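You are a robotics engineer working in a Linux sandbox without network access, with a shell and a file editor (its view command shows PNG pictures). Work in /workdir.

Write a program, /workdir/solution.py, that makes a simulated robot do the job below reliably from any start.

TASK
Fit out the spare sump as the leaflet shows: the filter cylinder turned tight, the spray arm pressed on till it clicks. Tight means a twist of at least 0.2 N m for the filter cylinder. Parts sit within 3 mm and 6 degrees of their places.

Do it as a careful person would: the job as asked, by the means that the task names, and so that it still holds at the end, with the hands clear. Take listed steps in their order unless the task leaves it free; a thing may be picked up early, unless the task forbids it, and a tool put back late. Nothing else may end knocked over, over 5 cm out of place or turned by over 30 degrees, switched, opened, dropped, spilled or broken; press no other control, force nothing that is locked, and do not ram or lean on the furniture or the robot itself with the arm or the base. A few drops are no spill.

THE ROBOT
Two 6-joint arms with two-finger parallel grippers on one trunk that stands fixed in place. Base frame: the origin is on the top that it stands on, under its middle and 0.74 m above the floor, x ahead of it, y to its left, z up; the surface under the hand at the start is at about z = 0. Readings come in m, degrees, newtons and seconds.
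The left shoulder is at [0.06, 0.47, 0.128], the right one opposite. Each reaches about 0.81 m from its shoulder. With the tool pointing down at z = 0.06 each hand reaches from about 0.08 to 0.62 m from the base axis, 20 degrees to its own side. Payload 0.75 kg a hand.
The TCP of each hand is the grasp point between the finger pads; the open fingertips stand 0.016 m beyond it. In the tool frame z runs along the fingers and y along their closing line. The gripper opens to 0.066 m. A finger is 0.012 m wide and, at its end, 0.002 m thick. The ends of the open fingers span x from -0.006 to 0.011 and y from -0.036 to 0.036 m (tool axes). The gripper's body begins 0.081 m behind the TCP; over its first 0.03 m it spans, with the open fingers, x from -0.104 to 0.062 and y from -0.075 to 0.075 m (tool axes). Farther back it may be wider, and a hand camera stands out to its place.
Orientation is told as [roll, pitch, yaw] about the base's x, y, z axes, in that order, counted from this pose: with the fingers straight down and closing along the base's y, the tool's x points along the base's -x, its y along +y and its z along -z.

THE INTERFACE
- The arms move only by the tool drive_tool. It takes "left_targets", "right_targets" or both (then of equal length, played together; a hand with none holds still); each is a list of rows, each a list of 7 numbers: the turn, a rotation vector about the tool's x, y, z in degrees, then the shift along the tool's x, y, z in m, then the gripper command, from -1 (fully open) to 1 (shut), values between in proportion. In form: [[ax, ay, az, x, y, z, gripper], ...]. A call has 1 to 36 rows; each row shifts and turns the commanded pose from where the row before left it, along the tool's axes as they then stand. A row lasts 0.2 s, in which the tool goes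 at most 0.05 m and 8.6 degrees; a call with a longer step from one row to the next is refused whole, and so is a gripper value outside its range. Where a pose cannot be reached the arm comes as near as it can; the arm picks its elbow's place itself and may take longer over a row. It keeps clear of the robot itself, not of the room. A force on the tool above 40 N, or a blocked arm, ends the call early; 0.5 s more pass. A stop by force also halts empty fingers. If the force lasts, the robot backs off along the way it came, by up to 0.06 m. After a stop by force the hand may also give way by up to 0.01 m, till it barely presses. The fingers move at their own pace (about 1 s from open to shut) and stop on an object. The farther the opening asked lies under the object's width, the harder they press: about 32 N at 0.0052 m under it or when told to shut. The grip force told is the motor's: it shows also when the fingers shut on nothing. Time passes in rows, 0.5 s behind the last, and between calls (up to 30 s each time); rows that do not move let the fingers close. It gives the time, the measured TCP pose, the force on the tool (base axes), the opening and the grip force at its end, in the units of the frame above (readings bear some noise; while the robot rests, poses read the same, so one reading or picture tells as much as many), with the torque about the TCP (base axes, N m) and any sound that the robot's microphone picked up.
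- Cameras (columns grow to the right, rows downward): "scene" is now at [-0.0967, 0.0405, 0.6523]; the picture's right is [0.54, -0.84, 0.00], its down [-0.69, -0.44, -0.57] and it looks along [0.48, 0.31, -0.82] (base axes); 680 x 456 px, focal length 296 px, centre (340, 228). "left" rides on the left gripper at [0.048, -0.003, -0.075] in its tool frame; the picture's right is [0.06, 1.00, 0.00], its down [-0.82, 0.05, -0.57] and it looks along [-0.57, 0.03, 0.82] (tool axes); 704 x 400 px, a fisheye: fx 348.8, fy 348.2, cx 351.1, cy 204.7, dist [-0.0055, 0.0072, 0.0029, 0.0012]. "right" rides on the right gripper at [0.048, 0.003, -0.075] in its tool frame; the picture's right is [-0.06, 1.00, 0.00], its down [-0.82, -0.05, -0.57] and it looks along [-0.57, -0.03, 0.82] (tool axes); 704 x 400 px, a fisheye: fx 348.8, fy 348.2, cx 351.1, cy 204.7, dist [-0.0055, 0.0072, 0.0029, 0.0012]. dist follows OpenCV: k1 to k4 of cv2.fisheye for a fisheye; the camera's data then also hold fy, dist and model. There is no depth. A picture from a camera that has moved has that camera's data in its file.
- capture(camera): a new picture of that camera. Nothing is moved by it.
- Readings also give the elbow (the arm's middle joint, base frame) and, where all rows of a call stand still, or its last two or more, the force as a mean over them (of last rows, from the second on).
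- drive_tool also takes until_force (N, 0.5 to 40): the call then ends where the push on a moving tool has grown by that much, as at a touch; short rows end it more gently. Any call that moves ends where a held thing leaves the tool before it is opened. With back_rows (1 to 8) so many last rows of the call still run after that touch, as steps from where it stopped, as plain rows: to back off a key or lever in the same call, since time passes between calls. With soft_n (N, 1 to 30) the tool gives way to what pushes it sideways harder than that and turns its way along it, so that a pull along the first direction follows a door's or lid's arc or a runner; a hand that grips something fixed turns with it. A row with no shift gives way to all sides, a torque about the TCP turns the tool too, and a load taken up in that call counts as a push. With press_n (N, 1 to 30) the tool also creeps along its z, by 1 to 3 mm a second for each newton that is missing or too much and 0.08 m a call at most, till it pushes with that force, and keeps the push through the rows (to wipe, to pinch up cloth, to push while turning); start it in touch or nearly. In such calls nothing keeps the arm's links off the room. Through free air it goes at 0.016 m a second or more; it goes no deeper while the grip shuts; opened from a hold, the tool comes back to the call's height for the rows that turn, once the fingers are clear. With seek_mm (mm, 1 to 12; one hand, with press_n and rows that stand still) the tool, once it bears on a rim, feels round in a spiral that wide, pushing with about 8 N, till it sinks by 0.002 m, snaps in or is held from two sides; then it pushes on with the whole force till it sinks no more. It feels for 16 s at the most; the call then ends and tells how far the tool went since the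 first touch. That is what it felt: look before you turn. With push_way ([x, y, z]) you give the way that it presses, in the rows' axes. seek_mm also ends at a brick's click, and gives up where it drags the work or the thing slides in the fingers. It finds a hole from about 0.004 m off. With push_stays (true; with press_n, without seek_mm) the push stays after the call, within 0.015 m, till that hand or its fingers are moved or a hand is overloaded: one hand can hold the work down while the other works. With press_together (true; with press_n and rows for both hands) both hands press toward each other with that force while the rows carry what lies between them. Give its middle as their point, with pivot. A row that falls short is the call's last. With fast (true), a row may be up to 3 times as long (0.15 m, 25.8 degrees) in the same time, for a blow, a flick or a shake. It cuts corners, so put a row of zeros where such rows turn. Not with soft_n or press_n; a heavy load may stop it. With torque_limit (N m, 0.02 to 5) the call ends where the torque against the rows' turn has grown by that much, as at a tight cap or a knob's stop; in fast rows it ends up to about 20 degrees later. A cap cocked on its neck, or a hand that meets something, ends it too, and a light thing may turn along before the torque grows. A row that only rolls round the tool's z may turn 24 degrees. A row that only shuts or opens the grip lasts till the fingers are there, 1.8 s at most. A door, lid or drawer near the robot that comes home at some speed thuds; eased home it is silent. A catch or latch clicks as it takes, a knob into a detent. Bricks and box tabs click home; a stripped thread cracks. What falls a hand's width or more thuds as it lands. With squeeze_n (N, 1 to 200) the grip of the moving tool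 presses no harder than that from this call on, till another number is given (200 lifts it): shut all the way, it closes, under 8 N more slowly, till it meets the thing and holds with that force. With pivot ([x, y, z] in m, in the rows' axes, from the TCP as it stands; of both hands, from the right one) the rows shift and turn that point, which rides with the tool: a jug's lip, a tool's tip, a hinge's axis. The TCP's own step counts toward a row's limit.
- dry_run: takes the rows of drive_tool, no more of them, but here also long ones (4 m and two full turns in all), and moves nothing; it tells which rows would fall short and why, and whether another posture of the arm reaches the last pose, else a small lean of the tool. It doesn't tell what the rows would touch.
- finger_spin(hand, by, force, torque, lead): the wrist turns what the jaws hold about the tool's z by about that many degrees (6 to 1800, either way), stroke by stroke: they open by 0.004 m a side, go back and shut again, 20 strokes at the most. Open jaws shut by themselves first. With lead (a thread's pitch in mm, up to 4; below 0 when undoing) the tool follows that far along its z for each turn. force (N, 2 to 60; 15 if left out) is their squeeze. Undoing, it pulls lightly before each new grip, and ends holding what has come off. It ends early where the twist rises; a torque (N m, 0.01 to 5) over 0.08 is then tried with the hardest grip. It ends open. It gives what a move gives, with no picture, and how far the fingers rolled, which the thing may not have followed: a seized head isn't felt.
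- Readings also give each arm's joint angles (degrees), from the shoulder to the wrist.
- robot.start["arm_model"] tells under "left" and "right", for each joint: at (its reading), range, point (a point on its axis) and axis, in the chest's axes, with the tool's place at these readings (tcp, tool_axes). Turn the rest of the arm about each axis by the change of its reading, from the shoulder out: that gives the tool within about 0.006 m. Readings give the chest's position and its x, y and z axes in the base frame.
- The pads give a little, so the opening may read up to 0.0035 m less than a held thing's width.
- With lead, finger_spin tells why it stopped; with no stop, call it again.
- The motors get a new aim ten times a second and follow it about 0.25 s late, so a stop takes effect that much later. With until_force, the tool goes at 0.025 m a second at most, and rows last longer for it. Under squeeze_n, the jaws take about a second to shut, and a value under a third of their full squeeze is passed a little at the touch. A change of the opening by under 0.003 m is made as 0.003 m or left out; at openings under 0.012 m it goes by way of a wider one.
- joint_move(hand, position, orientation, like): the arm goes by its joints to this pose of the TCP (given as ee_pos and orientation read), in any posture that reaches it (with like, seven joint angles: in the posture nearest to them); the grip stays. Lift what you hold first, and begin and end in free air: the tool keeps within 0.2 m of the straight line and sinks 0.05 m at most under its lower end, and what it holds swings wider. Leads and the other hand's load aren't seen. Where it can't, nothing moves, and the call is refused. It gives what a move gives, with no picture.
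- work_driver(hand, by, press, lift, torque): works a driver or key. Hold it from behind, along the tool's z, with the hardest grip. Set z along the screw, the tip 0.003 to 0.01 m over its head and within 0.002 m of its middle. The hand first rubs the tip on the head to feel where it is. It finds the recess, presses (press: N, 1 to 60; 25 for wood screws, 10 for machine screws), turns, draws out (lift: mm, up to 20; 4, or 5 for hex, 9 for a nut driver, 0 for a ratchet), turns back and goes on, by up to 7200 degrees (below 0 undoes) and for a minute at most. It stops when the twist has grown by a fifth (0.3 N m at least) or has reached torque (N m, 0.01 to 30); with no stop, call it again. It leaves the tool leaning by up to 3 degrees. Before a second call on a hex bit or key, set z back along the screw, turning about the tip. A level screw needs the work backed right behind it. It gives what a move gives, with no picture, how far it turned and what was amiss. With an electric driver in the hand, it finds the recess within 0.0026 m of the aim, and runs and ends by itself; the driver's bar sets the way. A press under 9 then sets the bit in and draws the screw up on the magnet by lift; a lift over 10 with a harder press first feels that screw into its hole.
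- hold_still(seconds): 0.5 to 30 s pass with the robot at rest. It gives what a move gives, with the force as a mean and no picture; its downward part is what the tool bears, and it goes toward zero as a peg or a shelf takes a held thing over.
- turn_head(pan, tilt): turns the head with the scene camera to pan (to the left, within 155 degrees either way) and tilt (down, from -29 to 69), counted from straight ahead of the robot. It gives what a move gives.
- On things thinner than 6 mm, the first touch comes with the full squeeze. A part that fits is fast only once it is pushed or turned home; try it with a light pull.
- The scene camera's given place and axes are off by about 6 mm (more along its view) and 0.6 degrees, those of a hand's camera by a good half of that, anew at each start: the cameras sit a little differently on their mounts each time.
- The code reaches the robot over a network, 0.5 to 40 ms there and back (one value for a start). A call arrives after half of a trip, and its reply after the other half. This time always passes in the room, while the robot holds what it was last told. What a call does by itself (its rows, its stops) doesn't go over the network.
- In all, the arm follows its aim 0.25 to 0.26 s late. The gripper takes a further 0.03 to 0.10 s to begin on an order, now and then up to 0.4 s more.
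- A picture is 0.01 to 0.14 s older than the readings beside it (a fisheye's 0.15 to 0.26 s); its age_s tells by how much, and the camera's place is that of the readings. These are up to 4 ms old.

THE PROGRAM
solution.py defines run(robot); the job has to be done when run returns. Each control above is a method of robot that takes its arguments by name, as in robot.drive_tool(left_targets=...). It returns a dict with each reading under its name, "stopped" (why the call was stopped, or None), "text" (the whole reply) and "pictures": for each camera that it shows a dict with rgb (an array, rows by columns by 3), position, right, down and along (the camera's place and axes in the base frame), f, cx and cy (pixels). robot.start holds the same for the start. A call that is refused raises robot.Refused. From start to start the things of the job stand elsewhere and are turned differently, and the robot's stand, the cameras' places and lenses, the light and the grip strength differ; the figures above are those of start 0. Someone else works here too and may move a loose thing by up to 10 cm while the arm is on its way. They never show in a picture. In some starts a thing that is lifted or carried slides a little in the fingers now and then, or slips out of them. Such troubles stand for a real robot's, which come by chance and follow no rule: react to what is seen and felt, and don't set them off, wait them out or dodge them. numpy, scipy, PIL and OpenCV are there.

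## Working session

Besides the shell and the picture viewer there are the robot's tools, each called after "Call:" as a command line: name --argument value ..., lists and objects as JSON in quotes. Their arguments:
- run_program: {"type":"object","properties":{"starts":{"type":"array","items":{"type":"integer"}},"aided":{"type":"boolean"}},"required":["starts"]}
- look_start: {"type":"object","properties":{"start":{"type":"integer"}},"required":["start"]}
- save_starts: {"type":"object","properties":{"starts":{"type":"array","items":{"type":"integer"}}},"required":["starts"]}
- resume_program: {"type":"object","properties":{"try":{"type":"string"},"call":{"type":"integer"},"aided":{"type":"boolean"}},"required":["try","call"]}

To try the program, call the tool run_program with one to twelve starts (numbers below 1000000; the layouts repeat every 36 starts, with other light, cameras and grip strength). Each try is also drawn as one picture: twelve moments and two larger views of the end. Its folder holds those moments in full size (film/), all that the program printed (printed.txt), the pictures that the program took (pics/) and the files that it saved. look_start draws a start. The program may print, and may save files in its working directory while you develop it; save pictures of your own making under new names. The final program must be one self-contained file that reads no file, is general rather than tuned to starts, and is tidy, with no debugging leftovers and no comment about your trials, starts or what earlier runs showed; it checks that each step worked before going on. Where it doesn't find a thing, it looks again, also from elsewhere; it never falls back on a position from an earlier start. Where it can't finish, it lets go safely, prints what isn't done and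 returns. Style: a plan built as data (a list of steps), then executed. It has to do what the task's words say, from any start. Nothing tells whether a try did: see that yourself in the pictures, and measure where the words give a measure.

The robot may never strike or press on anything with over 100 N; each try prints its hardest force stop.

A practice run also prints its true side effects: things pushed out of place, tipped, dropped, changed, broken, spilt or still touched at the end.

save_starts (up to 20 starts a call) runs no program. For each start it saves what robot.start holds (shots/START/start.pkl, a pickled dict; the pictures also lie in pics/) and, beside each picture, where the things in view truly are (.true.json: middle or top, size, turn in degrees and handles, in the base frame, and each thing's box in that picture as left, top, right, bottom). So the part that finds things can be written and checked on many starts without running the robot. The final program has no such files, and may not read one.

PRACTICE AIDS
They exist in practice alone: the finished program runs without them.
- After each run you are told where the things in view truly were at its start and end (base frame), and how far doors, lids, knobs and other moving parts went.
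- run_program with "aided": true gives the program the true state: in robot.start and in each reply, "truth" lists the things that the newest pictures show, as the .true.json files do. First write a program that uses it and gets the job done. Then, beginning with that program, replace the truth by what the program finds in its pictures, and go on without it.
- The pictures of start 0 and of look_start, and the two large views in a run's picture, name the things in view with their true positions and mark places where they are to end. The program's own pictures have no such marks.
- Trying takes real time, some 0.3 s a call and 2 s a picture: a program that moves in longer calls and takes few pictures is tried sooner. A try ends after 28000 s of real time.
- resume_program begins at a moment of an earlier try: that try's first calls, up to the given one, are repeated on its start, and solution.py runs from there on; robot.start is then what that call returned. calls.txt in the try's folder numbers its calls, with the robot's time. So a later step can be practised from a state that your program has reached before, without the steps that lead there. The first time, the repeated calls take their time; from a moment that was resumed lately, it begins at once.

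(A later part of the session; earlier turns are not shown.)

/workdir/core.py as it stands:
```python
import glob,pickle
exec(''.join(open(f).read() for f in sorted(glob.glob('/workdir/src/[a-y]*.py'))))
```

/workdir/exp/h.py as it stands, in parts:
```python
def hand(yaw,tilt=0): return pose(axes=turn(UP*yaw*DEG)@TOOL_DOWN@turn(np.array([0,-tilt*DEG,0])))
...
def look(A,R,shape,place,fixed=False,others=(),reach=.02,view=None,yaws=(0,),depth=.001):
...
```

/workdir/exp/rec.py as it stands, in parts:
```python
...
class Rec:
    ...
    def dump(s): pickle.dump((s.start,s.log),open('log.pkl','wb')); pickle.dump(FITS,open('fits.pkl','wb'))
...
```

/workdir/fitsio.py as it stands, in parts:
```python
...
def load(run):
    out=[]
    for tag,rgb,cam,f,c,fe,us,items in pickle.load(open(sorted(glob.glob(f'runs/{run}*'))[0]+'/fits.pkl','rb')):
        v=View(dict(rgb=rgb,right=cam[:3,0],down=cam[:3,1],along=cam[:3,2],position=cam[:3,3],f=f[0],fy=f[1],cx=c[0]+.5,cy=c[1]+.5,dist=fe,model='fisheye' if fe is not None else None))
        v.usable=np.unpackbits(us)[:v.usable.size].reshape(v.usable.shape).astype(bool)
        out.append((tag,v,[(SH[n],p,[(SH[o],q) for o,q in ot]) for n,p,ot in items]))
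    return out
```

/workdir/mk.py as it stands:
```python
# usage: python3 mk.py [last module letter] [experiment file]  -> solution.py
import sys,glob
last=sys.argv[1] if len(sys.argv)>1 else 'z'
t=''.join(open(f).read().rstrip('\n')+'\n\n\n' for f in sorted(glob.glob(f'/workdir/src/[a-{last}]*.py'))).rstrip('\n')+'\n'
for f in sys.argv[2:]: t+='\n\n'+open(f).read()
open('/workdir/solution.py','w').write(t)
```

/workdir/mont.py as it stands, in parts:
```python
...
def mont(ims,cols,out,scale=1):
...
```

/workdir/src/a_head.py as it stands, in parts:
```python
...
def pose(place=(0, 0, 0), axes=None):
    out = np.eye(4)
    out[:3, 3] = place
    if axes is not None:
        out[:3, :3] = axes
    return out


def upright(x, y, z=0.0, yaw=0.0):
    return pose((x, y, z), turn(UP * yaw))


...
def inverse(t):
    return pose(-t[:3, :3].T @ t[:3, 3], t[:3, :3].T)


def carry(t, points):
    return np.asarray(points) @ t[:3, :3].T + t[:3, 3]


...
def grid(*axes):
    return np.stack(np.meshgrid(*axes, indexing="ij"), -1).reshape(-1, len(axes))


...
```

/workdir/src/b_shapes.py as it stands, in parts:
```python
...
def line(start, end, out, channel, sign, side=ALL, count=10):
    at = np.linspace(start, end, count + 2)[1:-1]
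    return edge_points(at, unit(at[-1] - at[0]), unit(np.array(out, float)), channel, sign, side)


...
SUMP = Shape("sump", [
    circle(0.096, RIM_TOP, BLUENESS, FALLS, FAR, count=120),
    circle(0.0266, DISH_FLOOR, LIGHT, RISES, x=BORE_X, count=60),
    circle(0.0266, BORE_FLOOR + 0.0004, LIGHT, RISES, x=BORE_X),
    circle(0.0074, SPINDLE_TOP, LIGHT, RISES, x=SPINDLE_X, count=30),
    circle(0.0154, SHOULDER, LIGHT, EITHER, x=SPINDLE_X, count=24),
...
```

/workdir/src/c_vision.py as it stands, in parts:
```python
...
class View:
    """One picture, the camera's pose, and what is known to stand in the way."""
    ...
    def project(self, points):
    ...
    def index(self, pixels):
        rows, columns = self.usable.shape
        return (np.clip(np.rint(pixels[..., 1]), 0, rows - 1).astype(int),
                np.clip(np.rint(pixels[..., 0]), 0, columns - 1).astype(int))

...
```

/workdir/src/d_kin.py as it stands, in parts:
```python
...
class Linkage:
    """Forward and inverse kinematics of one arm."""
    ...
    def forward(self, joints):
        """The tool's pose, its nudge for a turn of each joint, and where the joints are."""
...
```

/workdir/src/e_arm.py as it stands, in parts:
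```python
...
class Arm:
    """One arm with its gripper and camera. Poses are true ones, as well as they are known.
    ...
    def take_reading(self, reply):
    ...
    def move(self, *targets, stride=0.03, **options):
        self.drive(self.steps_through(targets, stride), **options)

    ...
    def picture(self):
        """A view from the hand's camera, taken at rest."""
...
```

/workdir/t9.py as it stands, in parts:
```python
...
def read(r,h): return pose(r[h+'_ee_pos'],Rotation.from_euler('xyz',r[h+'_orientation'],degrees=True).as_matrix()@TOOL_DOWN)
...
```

```bash
cd /workdir && cat mont.py sd.py vis0.py | head -80; python3 - <<'E'
import pickle,cv2,numpy as np
ims=[]
for s in (8,10,14,16,30,32,12,33,35):
    d=pickle.load(open(f'shots/{s}/start.pkl','rb')); im=d['pictures']['scene']['rgb'][:,:,::-1].copy()
    cv2.putText(im,str(s),(5,25),0,1,(0,255,255),2); ims.append(im)
cv2.imwrite('v/a.png',np.vstack([np.hstack(ims[i:i+3]) for i in (0,3,6)]))
print(d['arm_model']['left']['range'])
E
```

```text
import sys,cv2,numpy as np
def mont(ims,cols,out,scale=1):
    ims=[cv2.imread(i) if isinstance(i,str) else i for i in ims]
    h=max(i.shape[0] for i in ims); w=max(i.shape[1] for i in ims)
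    rows=(len(ims)+cols-1)//cols
    M=np.zeros((rows*h,cols*w,3),np.uint8)
    for k,i in enumerate(ims):
        if i.ndim==2: i=np.dstack([i]*3)
        M[k//cols*h:k//cols*h+i.shape[0],k%cols*w:k%cols*w+i.shape[1]]=i
    if scale!=1: M=cv2.resize(M,None,fx=scale,fy=scale,interpolation=cv2.INTER_CUBIC if scale>1 else cv2.INTER_AREA)
    cv2.imwrite(out,M)
if __name__=='__main__':
    mont(sys.argv[4:],int(sys.argv[2]),sys.argv[1],float(sys.argv[3]))
import sys,glob
from mont import mont
d=sorted(glob.glob(f'runs/{sys.argv[1]}*'))[0]
import os
fs=[f'{d}/d{i:03d}.jpg' for i in eval(sys.argv[2])]
mont([f for f in fs if os.path.exists(f)],int(sys.argv[3]),'v/a.png',float(sys.argv[4]))
import numpy as np, cv2, pickle
from scipy.spatial.transform import Rotation as Rot
from scipy.optimize import least_squares
from scipy.ndimage import map_coordinates
from lib0 import *
def rv(v): return Rot.from_rotvec(v).as_matrix()
class Cam:
    def __init__(s,pic):
        s.pic=pic; s.rgb=pic['rgb']
        U,_,V=np.linalg.svd(np.array([pic['right'],pic['down'],pic['along']]).T); s.R=U@V
        s.t=np.array(pic['position'],float)
        s.f=np.array([pic['f'],pic.get('fy',pic['f'])]); s.c=np.array([pic['cx'],pic['cy']])-0.5
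        s.k=pic.get('dist') if pic.get('model')=='fisheye' else None
    def pc(s,X):
        if s.k is None: return X[...,:2]/np.maximum(X[...,2:],1e-3)*s.f+s.c
        r=np.hypot(X[...,0],X[...,1])+1e-12; th=np.arctan2(r,X[...,2]); t2=th*th; k=s.k
        d=th*(1+t2*(k[0]+t2*(k[1]+t2*(k[2]+t2*k[3]))))
        return X[...,:2]*(d/r)[...,None]*s.f+s.c
    def proj(s,P,R=None,t=None):
        return s.pc((np.asarray(P)-(s.t if t is None else t))@(s.R if R is None else R))
    def rayc(s,uv):
        m=(np.asarray(uv,float)-s.c)/s.f
        if s.k is None:
            d=np.concatenate([m,np.ones_like(m[...,:1])],-1); return d/np.linalg.norm(d,axis=-1,keepdims=True)
        d=np.linalg.norm(m,axis=-1)+1e-12; th=d.copy(); k=s.k
        for _ in range(5):
            t2=th*th; th=d/(1+t2*(k[0]+t2*(k[1]+t2*(k[2]+t2*k[3]))))
        return np.concatenate([m*(np.sin(th)/d)[...,None],np.cos(th)[...,None]],-1)
    def ray(s,uv): return s.rayc(uv)@s.R.T
    def onz(s,uv,z):
        d=s.ray(uv); return s.t+d*((z-s.t[2])/d[...,2])[...,None]
def zoom(rgb,box,k=4,gam=0.7,grid=20):
    x0,y0,x1,y1=box
    im=np.clip((rgb[y0:y1,x0:x1,::-1]/255.)**gam*255,0,255).astype(np.uint8)
    im=cv2.resize(im,None,fx=k,fy=k,interpolation=cv2.INTER_CUBIC)
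    if grid:
        for x in range(-(-x0//grid)*grid,x1,grid): cv2.putText(im,str(x),(int((x-x0+.5)*k),12),0,0.4,(0,255,255),1); cv2.line(im,(int((x-x0+.5)*k),0),(int((x-x0+.5)*k),8),(0,255,255),1)
        for y in range(-(-y0//grid)*grid,y1,grid): cv2.putText(im,str(y),(8,int((y-y0+.5)*k)),0,0.4,(0,255,255),1); cv2.line(im,(0,int((y-y0+.5)*k)),(8,int((y-y0+.5)*k)),(0,255,255),1)
    return im
def dots(im,uv,box,k,col):
    for u,v in uv:
        if np.isfinite(u) and abs(u)<2000 and abs(v)<2000: cv2.circle(im,(int(round((u-box[0]+.5)*k*4)),int(round((v-box[1]+.5)*k*4))),5,col,-1,cv2.LINE_AA,2)
[[-175.0, 175.0], [-104.0, 70.0], [0.0, 0.0], [2.0, 178.0], [-175.0, 175.0], [-105.0, 126.0], [-175.0, 175.0]]
```

View /workdir/v/a.png

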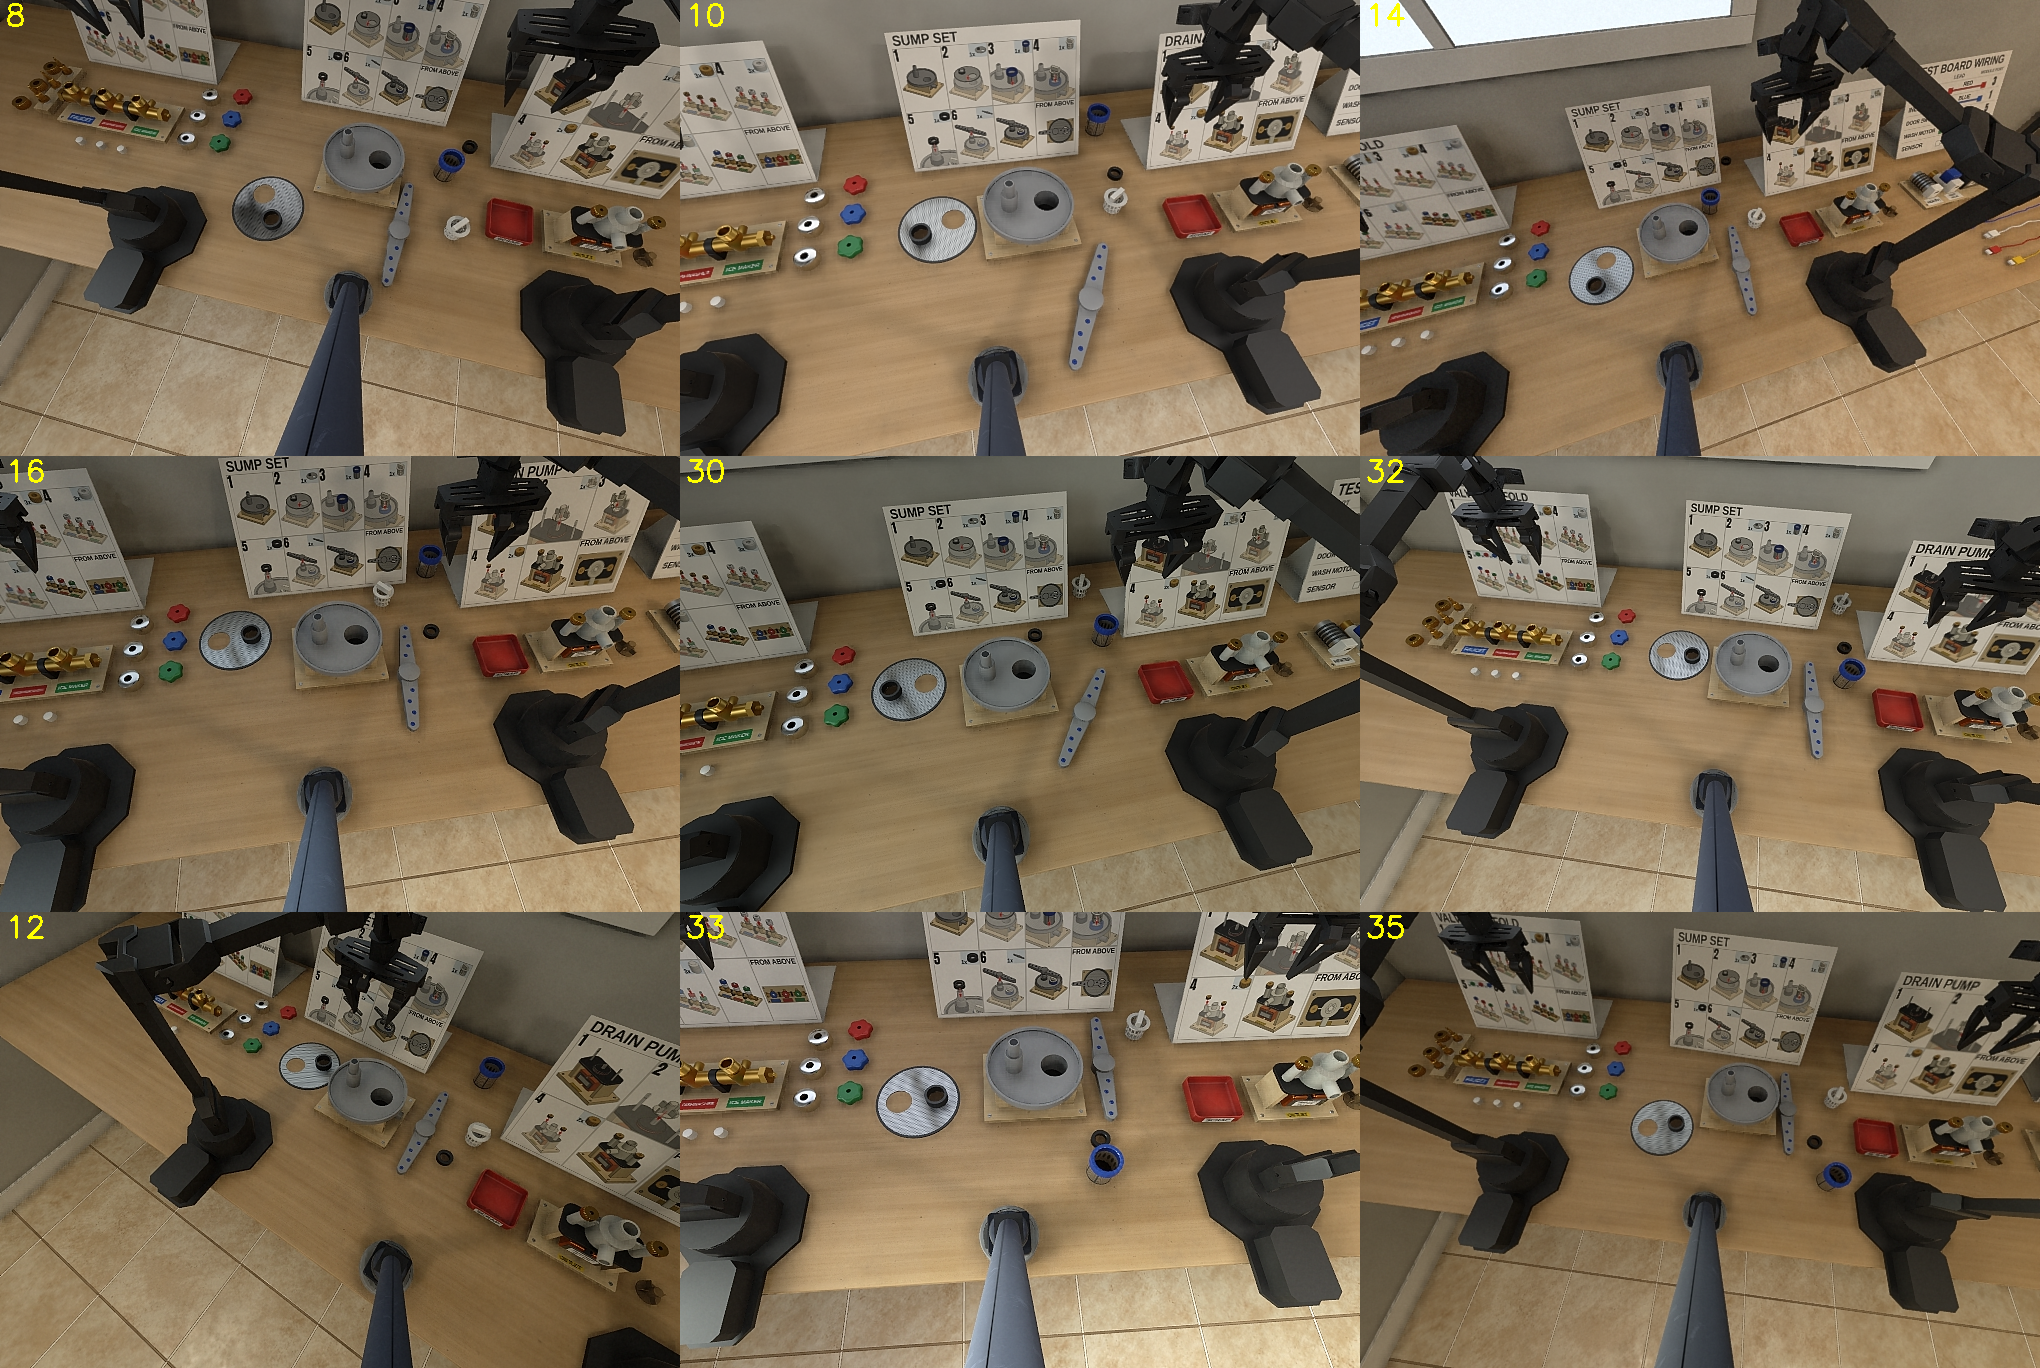

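```bash
cd /workdir && cat > exp/e8.py <<'E'
def body(R):
    A=Arm(R,'right'); A.move(upright(.25,-.35,.25)@hand(0)); A.picture()
    A.sump=upright(.32,-.165,0,-np.pi/2)
    for p,y in (((.28,-.17,.22),0),((.31,-.14,.2),60),((.32,-.125,.19),0)):
        A.move(pose(p)@hand(y)); S=look(A,R,SUMP,A.sump,True,reach=.025,depth=.018)
    out=[]
    R.turn_head(pan=-20,tilt=42)
    for y,t in ((0,0),(45,0),(90,0),(135,0),(170,0),(90,0),(0,0),(-45,0),(-85,0),(0,0),(0,35),(0,60)):
        A.move(pose((.27,-.13,.27+.001*t))@hand(y,t)); A.take_reading(R.hold_still(seconds=.5))
        out.append((A.tool,A.joints,R.capture(camera='scene')['pictures']['scene']))
    pickle.dump(out,open('hull.pkl','wb'))
def run(robot):
    R=Rec(robot)
    try: body(R)
    finally: R.dump()
E
python3 mk.py e exp/rec.py exp/h.py exp/e8.py
```

```text
(no output)
```

Call:
run_program --starts '[2]'

```text
start 2: the program ran to its end; ended at 55 s after 49 calls; force stops 0; side effects: none; picture: runs/017_start2/film.png
truly, at the start (base frame, m): flat filter screen middle [0.289, 0.066, 0.011], turned 171.0 degrees; bearing ring middle [0.275, -0.395, 0.006], turned -15.0 degrees; strainer basket middle [0.365, -0.492, 0.028], turned -73.0 degrees; short spray arm middle [0.36, -0.323, 0.013], turned -1.0 degrees; filter cylinder middle [0.45, -0.415, 0.034], turned -75.0 degrees; thumb nut middle [0.26, -0.651, 0.124], turned -90.0 degrees; leaflet middle [0.618, 0.525, 0.133], turned -90.0 degrees; scrap tray middle [0.26, -0.537, 0.013], turned -92.0 degrees; chrome cover middle [0.385, 0.31, 0.011], turned 90.0 degrees; stem cap middle [0.24, 0.465, 0.008], turned 90.0 degrees; chrome cover middle [0.465, 0.307, 0.011], turned 90.0 degrees; pump housing middle [0.247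, -0.705, 0.111], turned -90.0 degrees; chrome cover middle [0.305, 0.307, 0.011], turned 90.0 degrees; thumb nut middle [0.26, -0.759, 0.124], turned -90.0 degrees; blue handwheel middle [0.406, 0.222, 0.008], turned -90.0 degrees; green handwheel middle [0.32, 0.222, 0.008], turned -56.0 degrees
truly, at the end (base frame, m): flat filter screen middle [0.289, 0.066, 0.011], turned 171.0 degrees; bearing ring middle [0.275, -0.395, 0.006], turned -15.0 degrees; strainer basket middle [0.365, -0.492, 0.028], turned -73.0 degrees; short spray arm middle [0.36, -0.323, 0.013], turned -1.0 degrees; filter cylinder middle [0.45, -0.415, 0.034], turned -75.0 degrees; leaflet middle [0.618, 0.525, 0.133], turned -90.0 degrees; chrome cover middle [0.385, 0.31, 0.011], turned 90.0 degrees; stem cap middle [0.24, 0.465, 0.008], turned 90.0 degrees; chrome cover middle [0.465, 0.307, 0.011], turned 90.0 degrees; chrome cover middle [0.305, 0.307, 0.011], turned 90.0 degrees; blue handwheel middle [0.406, 0.222, 0.008], turned -90.0 degrees; green handwheel middle [0.32, 0.222, 0.008], turned -56.0 degrees; red handwheel middle [0.492, 0.222, 0.008], turned -73.0 degrees; leaflet middle [0.619, -0.165, 0.133], turned -90.0 degrees
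```

```bash
cd /workdir && cat > t10.py <<'E'
exec(open('core.py').read())
from mont import mont
o=pickle.load(open('runs/017_start2/hull.pkl','rb'))
ims=[]
for T,q,p in o[:9]:
    v=View(p); c=v.project(carry(T,(0,0,-.09))).astype(int)
    im=np.clip((p['rgb'][:,:,::-1]/255.)**.5*255,0,255).astype(np.uint8)
    im=cv2.copyMakeBorder(im,200,200,200,200,0)[c[1]+200-110:c[1]+200+90,c[0]+200-110:c[0]+200+110]
    im=cv2.resize(im,None,fx=3,fy=3,interpolation=cv2.INTER_CUBIC)
    P=lambda x: tuple(((v.project(carry(T,x))-c+(110.5,110.5))*3).astype(int).tolist())
    for a,col in zip(np.eye(3)*.05,((0,0,255),(0,255,0),(255,0,0))): cv2.line(im,P((0,0,0)),P(a),col,1)
    B=[(-.104,-.075,-.081),(.062,-.075,-.081),(.062,.075,-.081),(-.104,.075,-.081)]
    for i in range(4): cv2.line(im,P(B[i]),P(B[i-1]),(0,255,255),1)
    ims.append(im)
mont(ims,3,'v/a.png',1)
L=Linkage(pickle.load(open('shots/2/start.pkl','rb')),'right'); T,_,pts=L.forward(L.home); print(carry(inverse(T),pts).round(3), pts.round(3))
E
python3 t10.py
```

```text
[[ 0.261 -0.027  0.23 ]
 [ 0.262 -0.027  0.182]
 [ 0.288 -0.031 -0.122]
 [ 0.096 -0.01  -0.174]
 [-0.     0.    -0.2  ]
 [ 0.     0.    -0.095]] [[ 0.06  -0.47   0.08 ]
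 [ 0.06  -0.47   0.128]
 [ 0.039 -0.472  0.433]
 [ 0.232 -0.451  0.482]
 [ 0.328 -0.44   0.506]
 [ 0.327 -0.441  0.401]]
```

View /workdir/v/a.png

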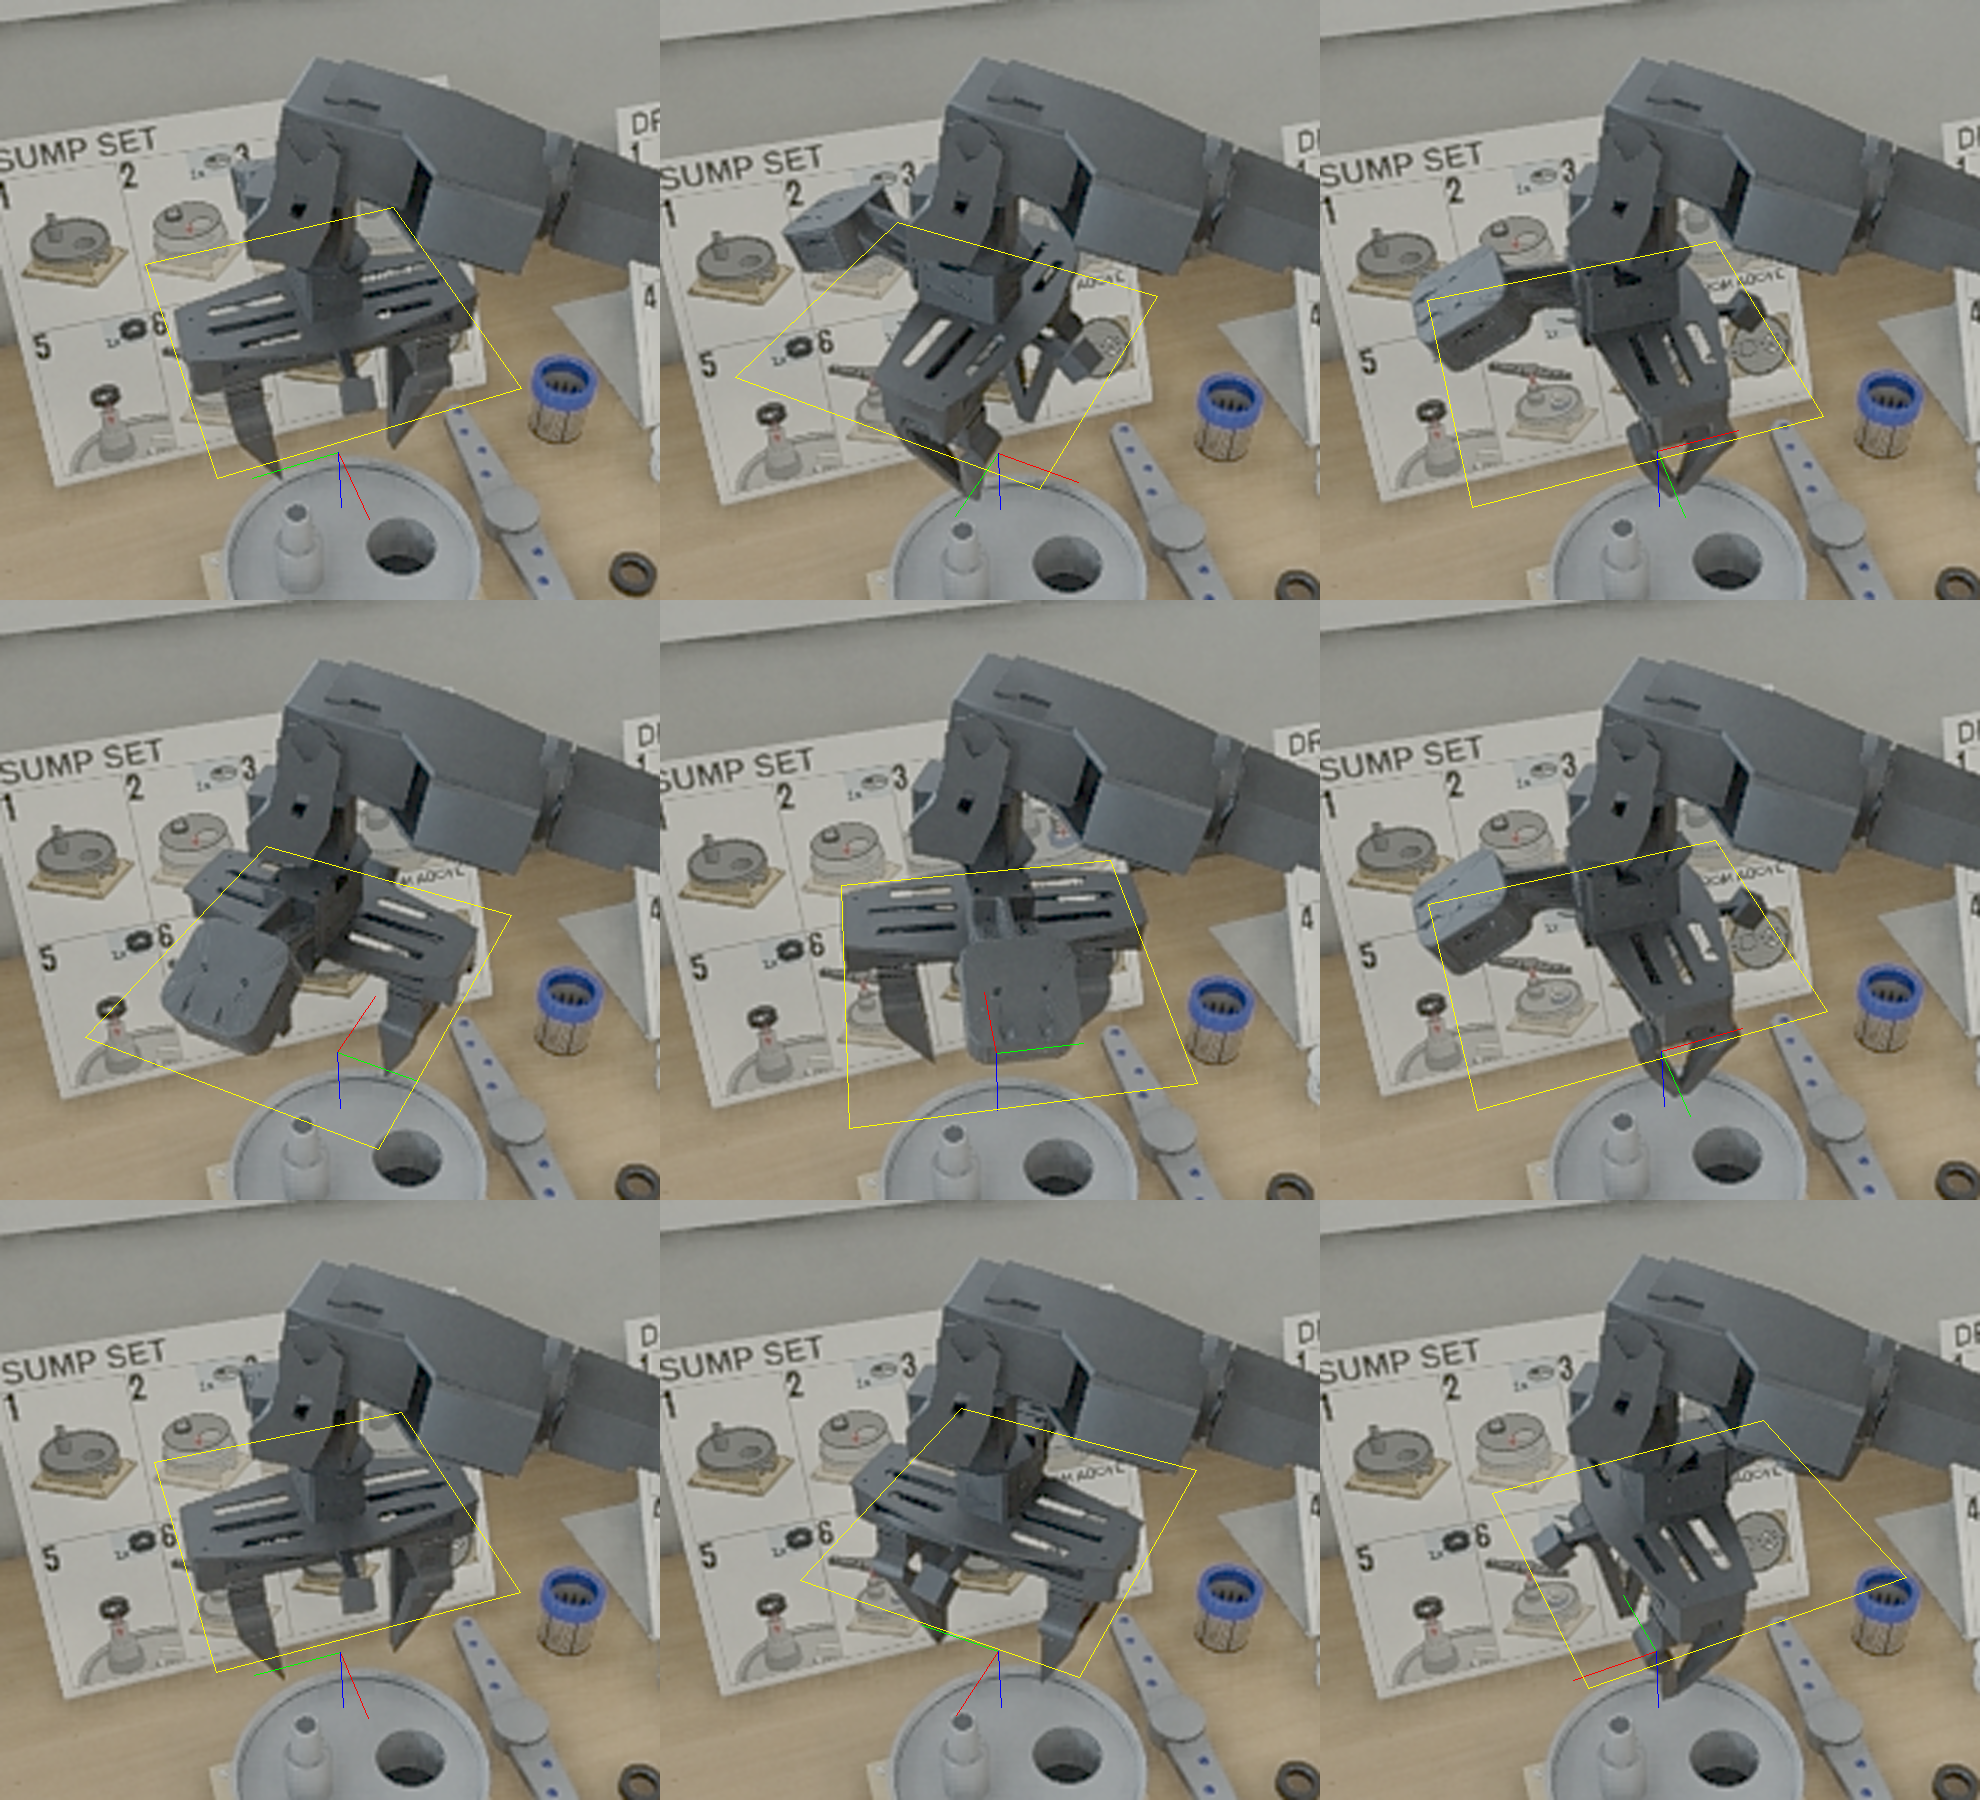

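```bash
cd /workdir && cat > t11.py <<'E'
exec(open('core.py').read())
from mont import mont
ims=[]
for s in (8,14,30,35,12,33):
    v=View(pickle.load(open(f'shots/{s}/start.pkl','rb'))['pictures']['scene'])
    L=np.log(cv2.GaussianBlur(v.rgb,(0,0),.8)+4)
    f=np.dstack([L[...,0]-L[...,2],L[...,0]-2*L[...,1]+L[...,2],L.mean(2)])
    g=grid(np.arange(.05,.5,.01),np.arange(-.35,.35,.01),[0]); m=np.median(f[v.index(v.project(g))],0); print(s,m.round(2))
    d=f-m
    bare=(abs(d[...,0])<.38*m[0])&(abs(d[...,1])<.12)&(d[...,2]>-.9)
    ims.append(np.clip(128+d[...,0]*200,0,255).astype(np.uint8))
    im=v.rgb[:,:,::-1].copy(); im[bare]=im[bare]*.5+(0,100,0); ims.append(im.astype(np.uint8))
mont(ims[1::2]+ims[0:6:2],3,'v/a.png',.9)
E
python3 t11.py
```

```text
8 [ 0.54 -0.13  4.58]
14 [ 0.54 -0.11  4.67]
30 [ 0.49 -0.17  4.63]
35 [ 0.61 -0.16  4.5 ]
12 [ 0.65 -0.19  4.45]
33 [ 0.47 -0.11  4.79]
```

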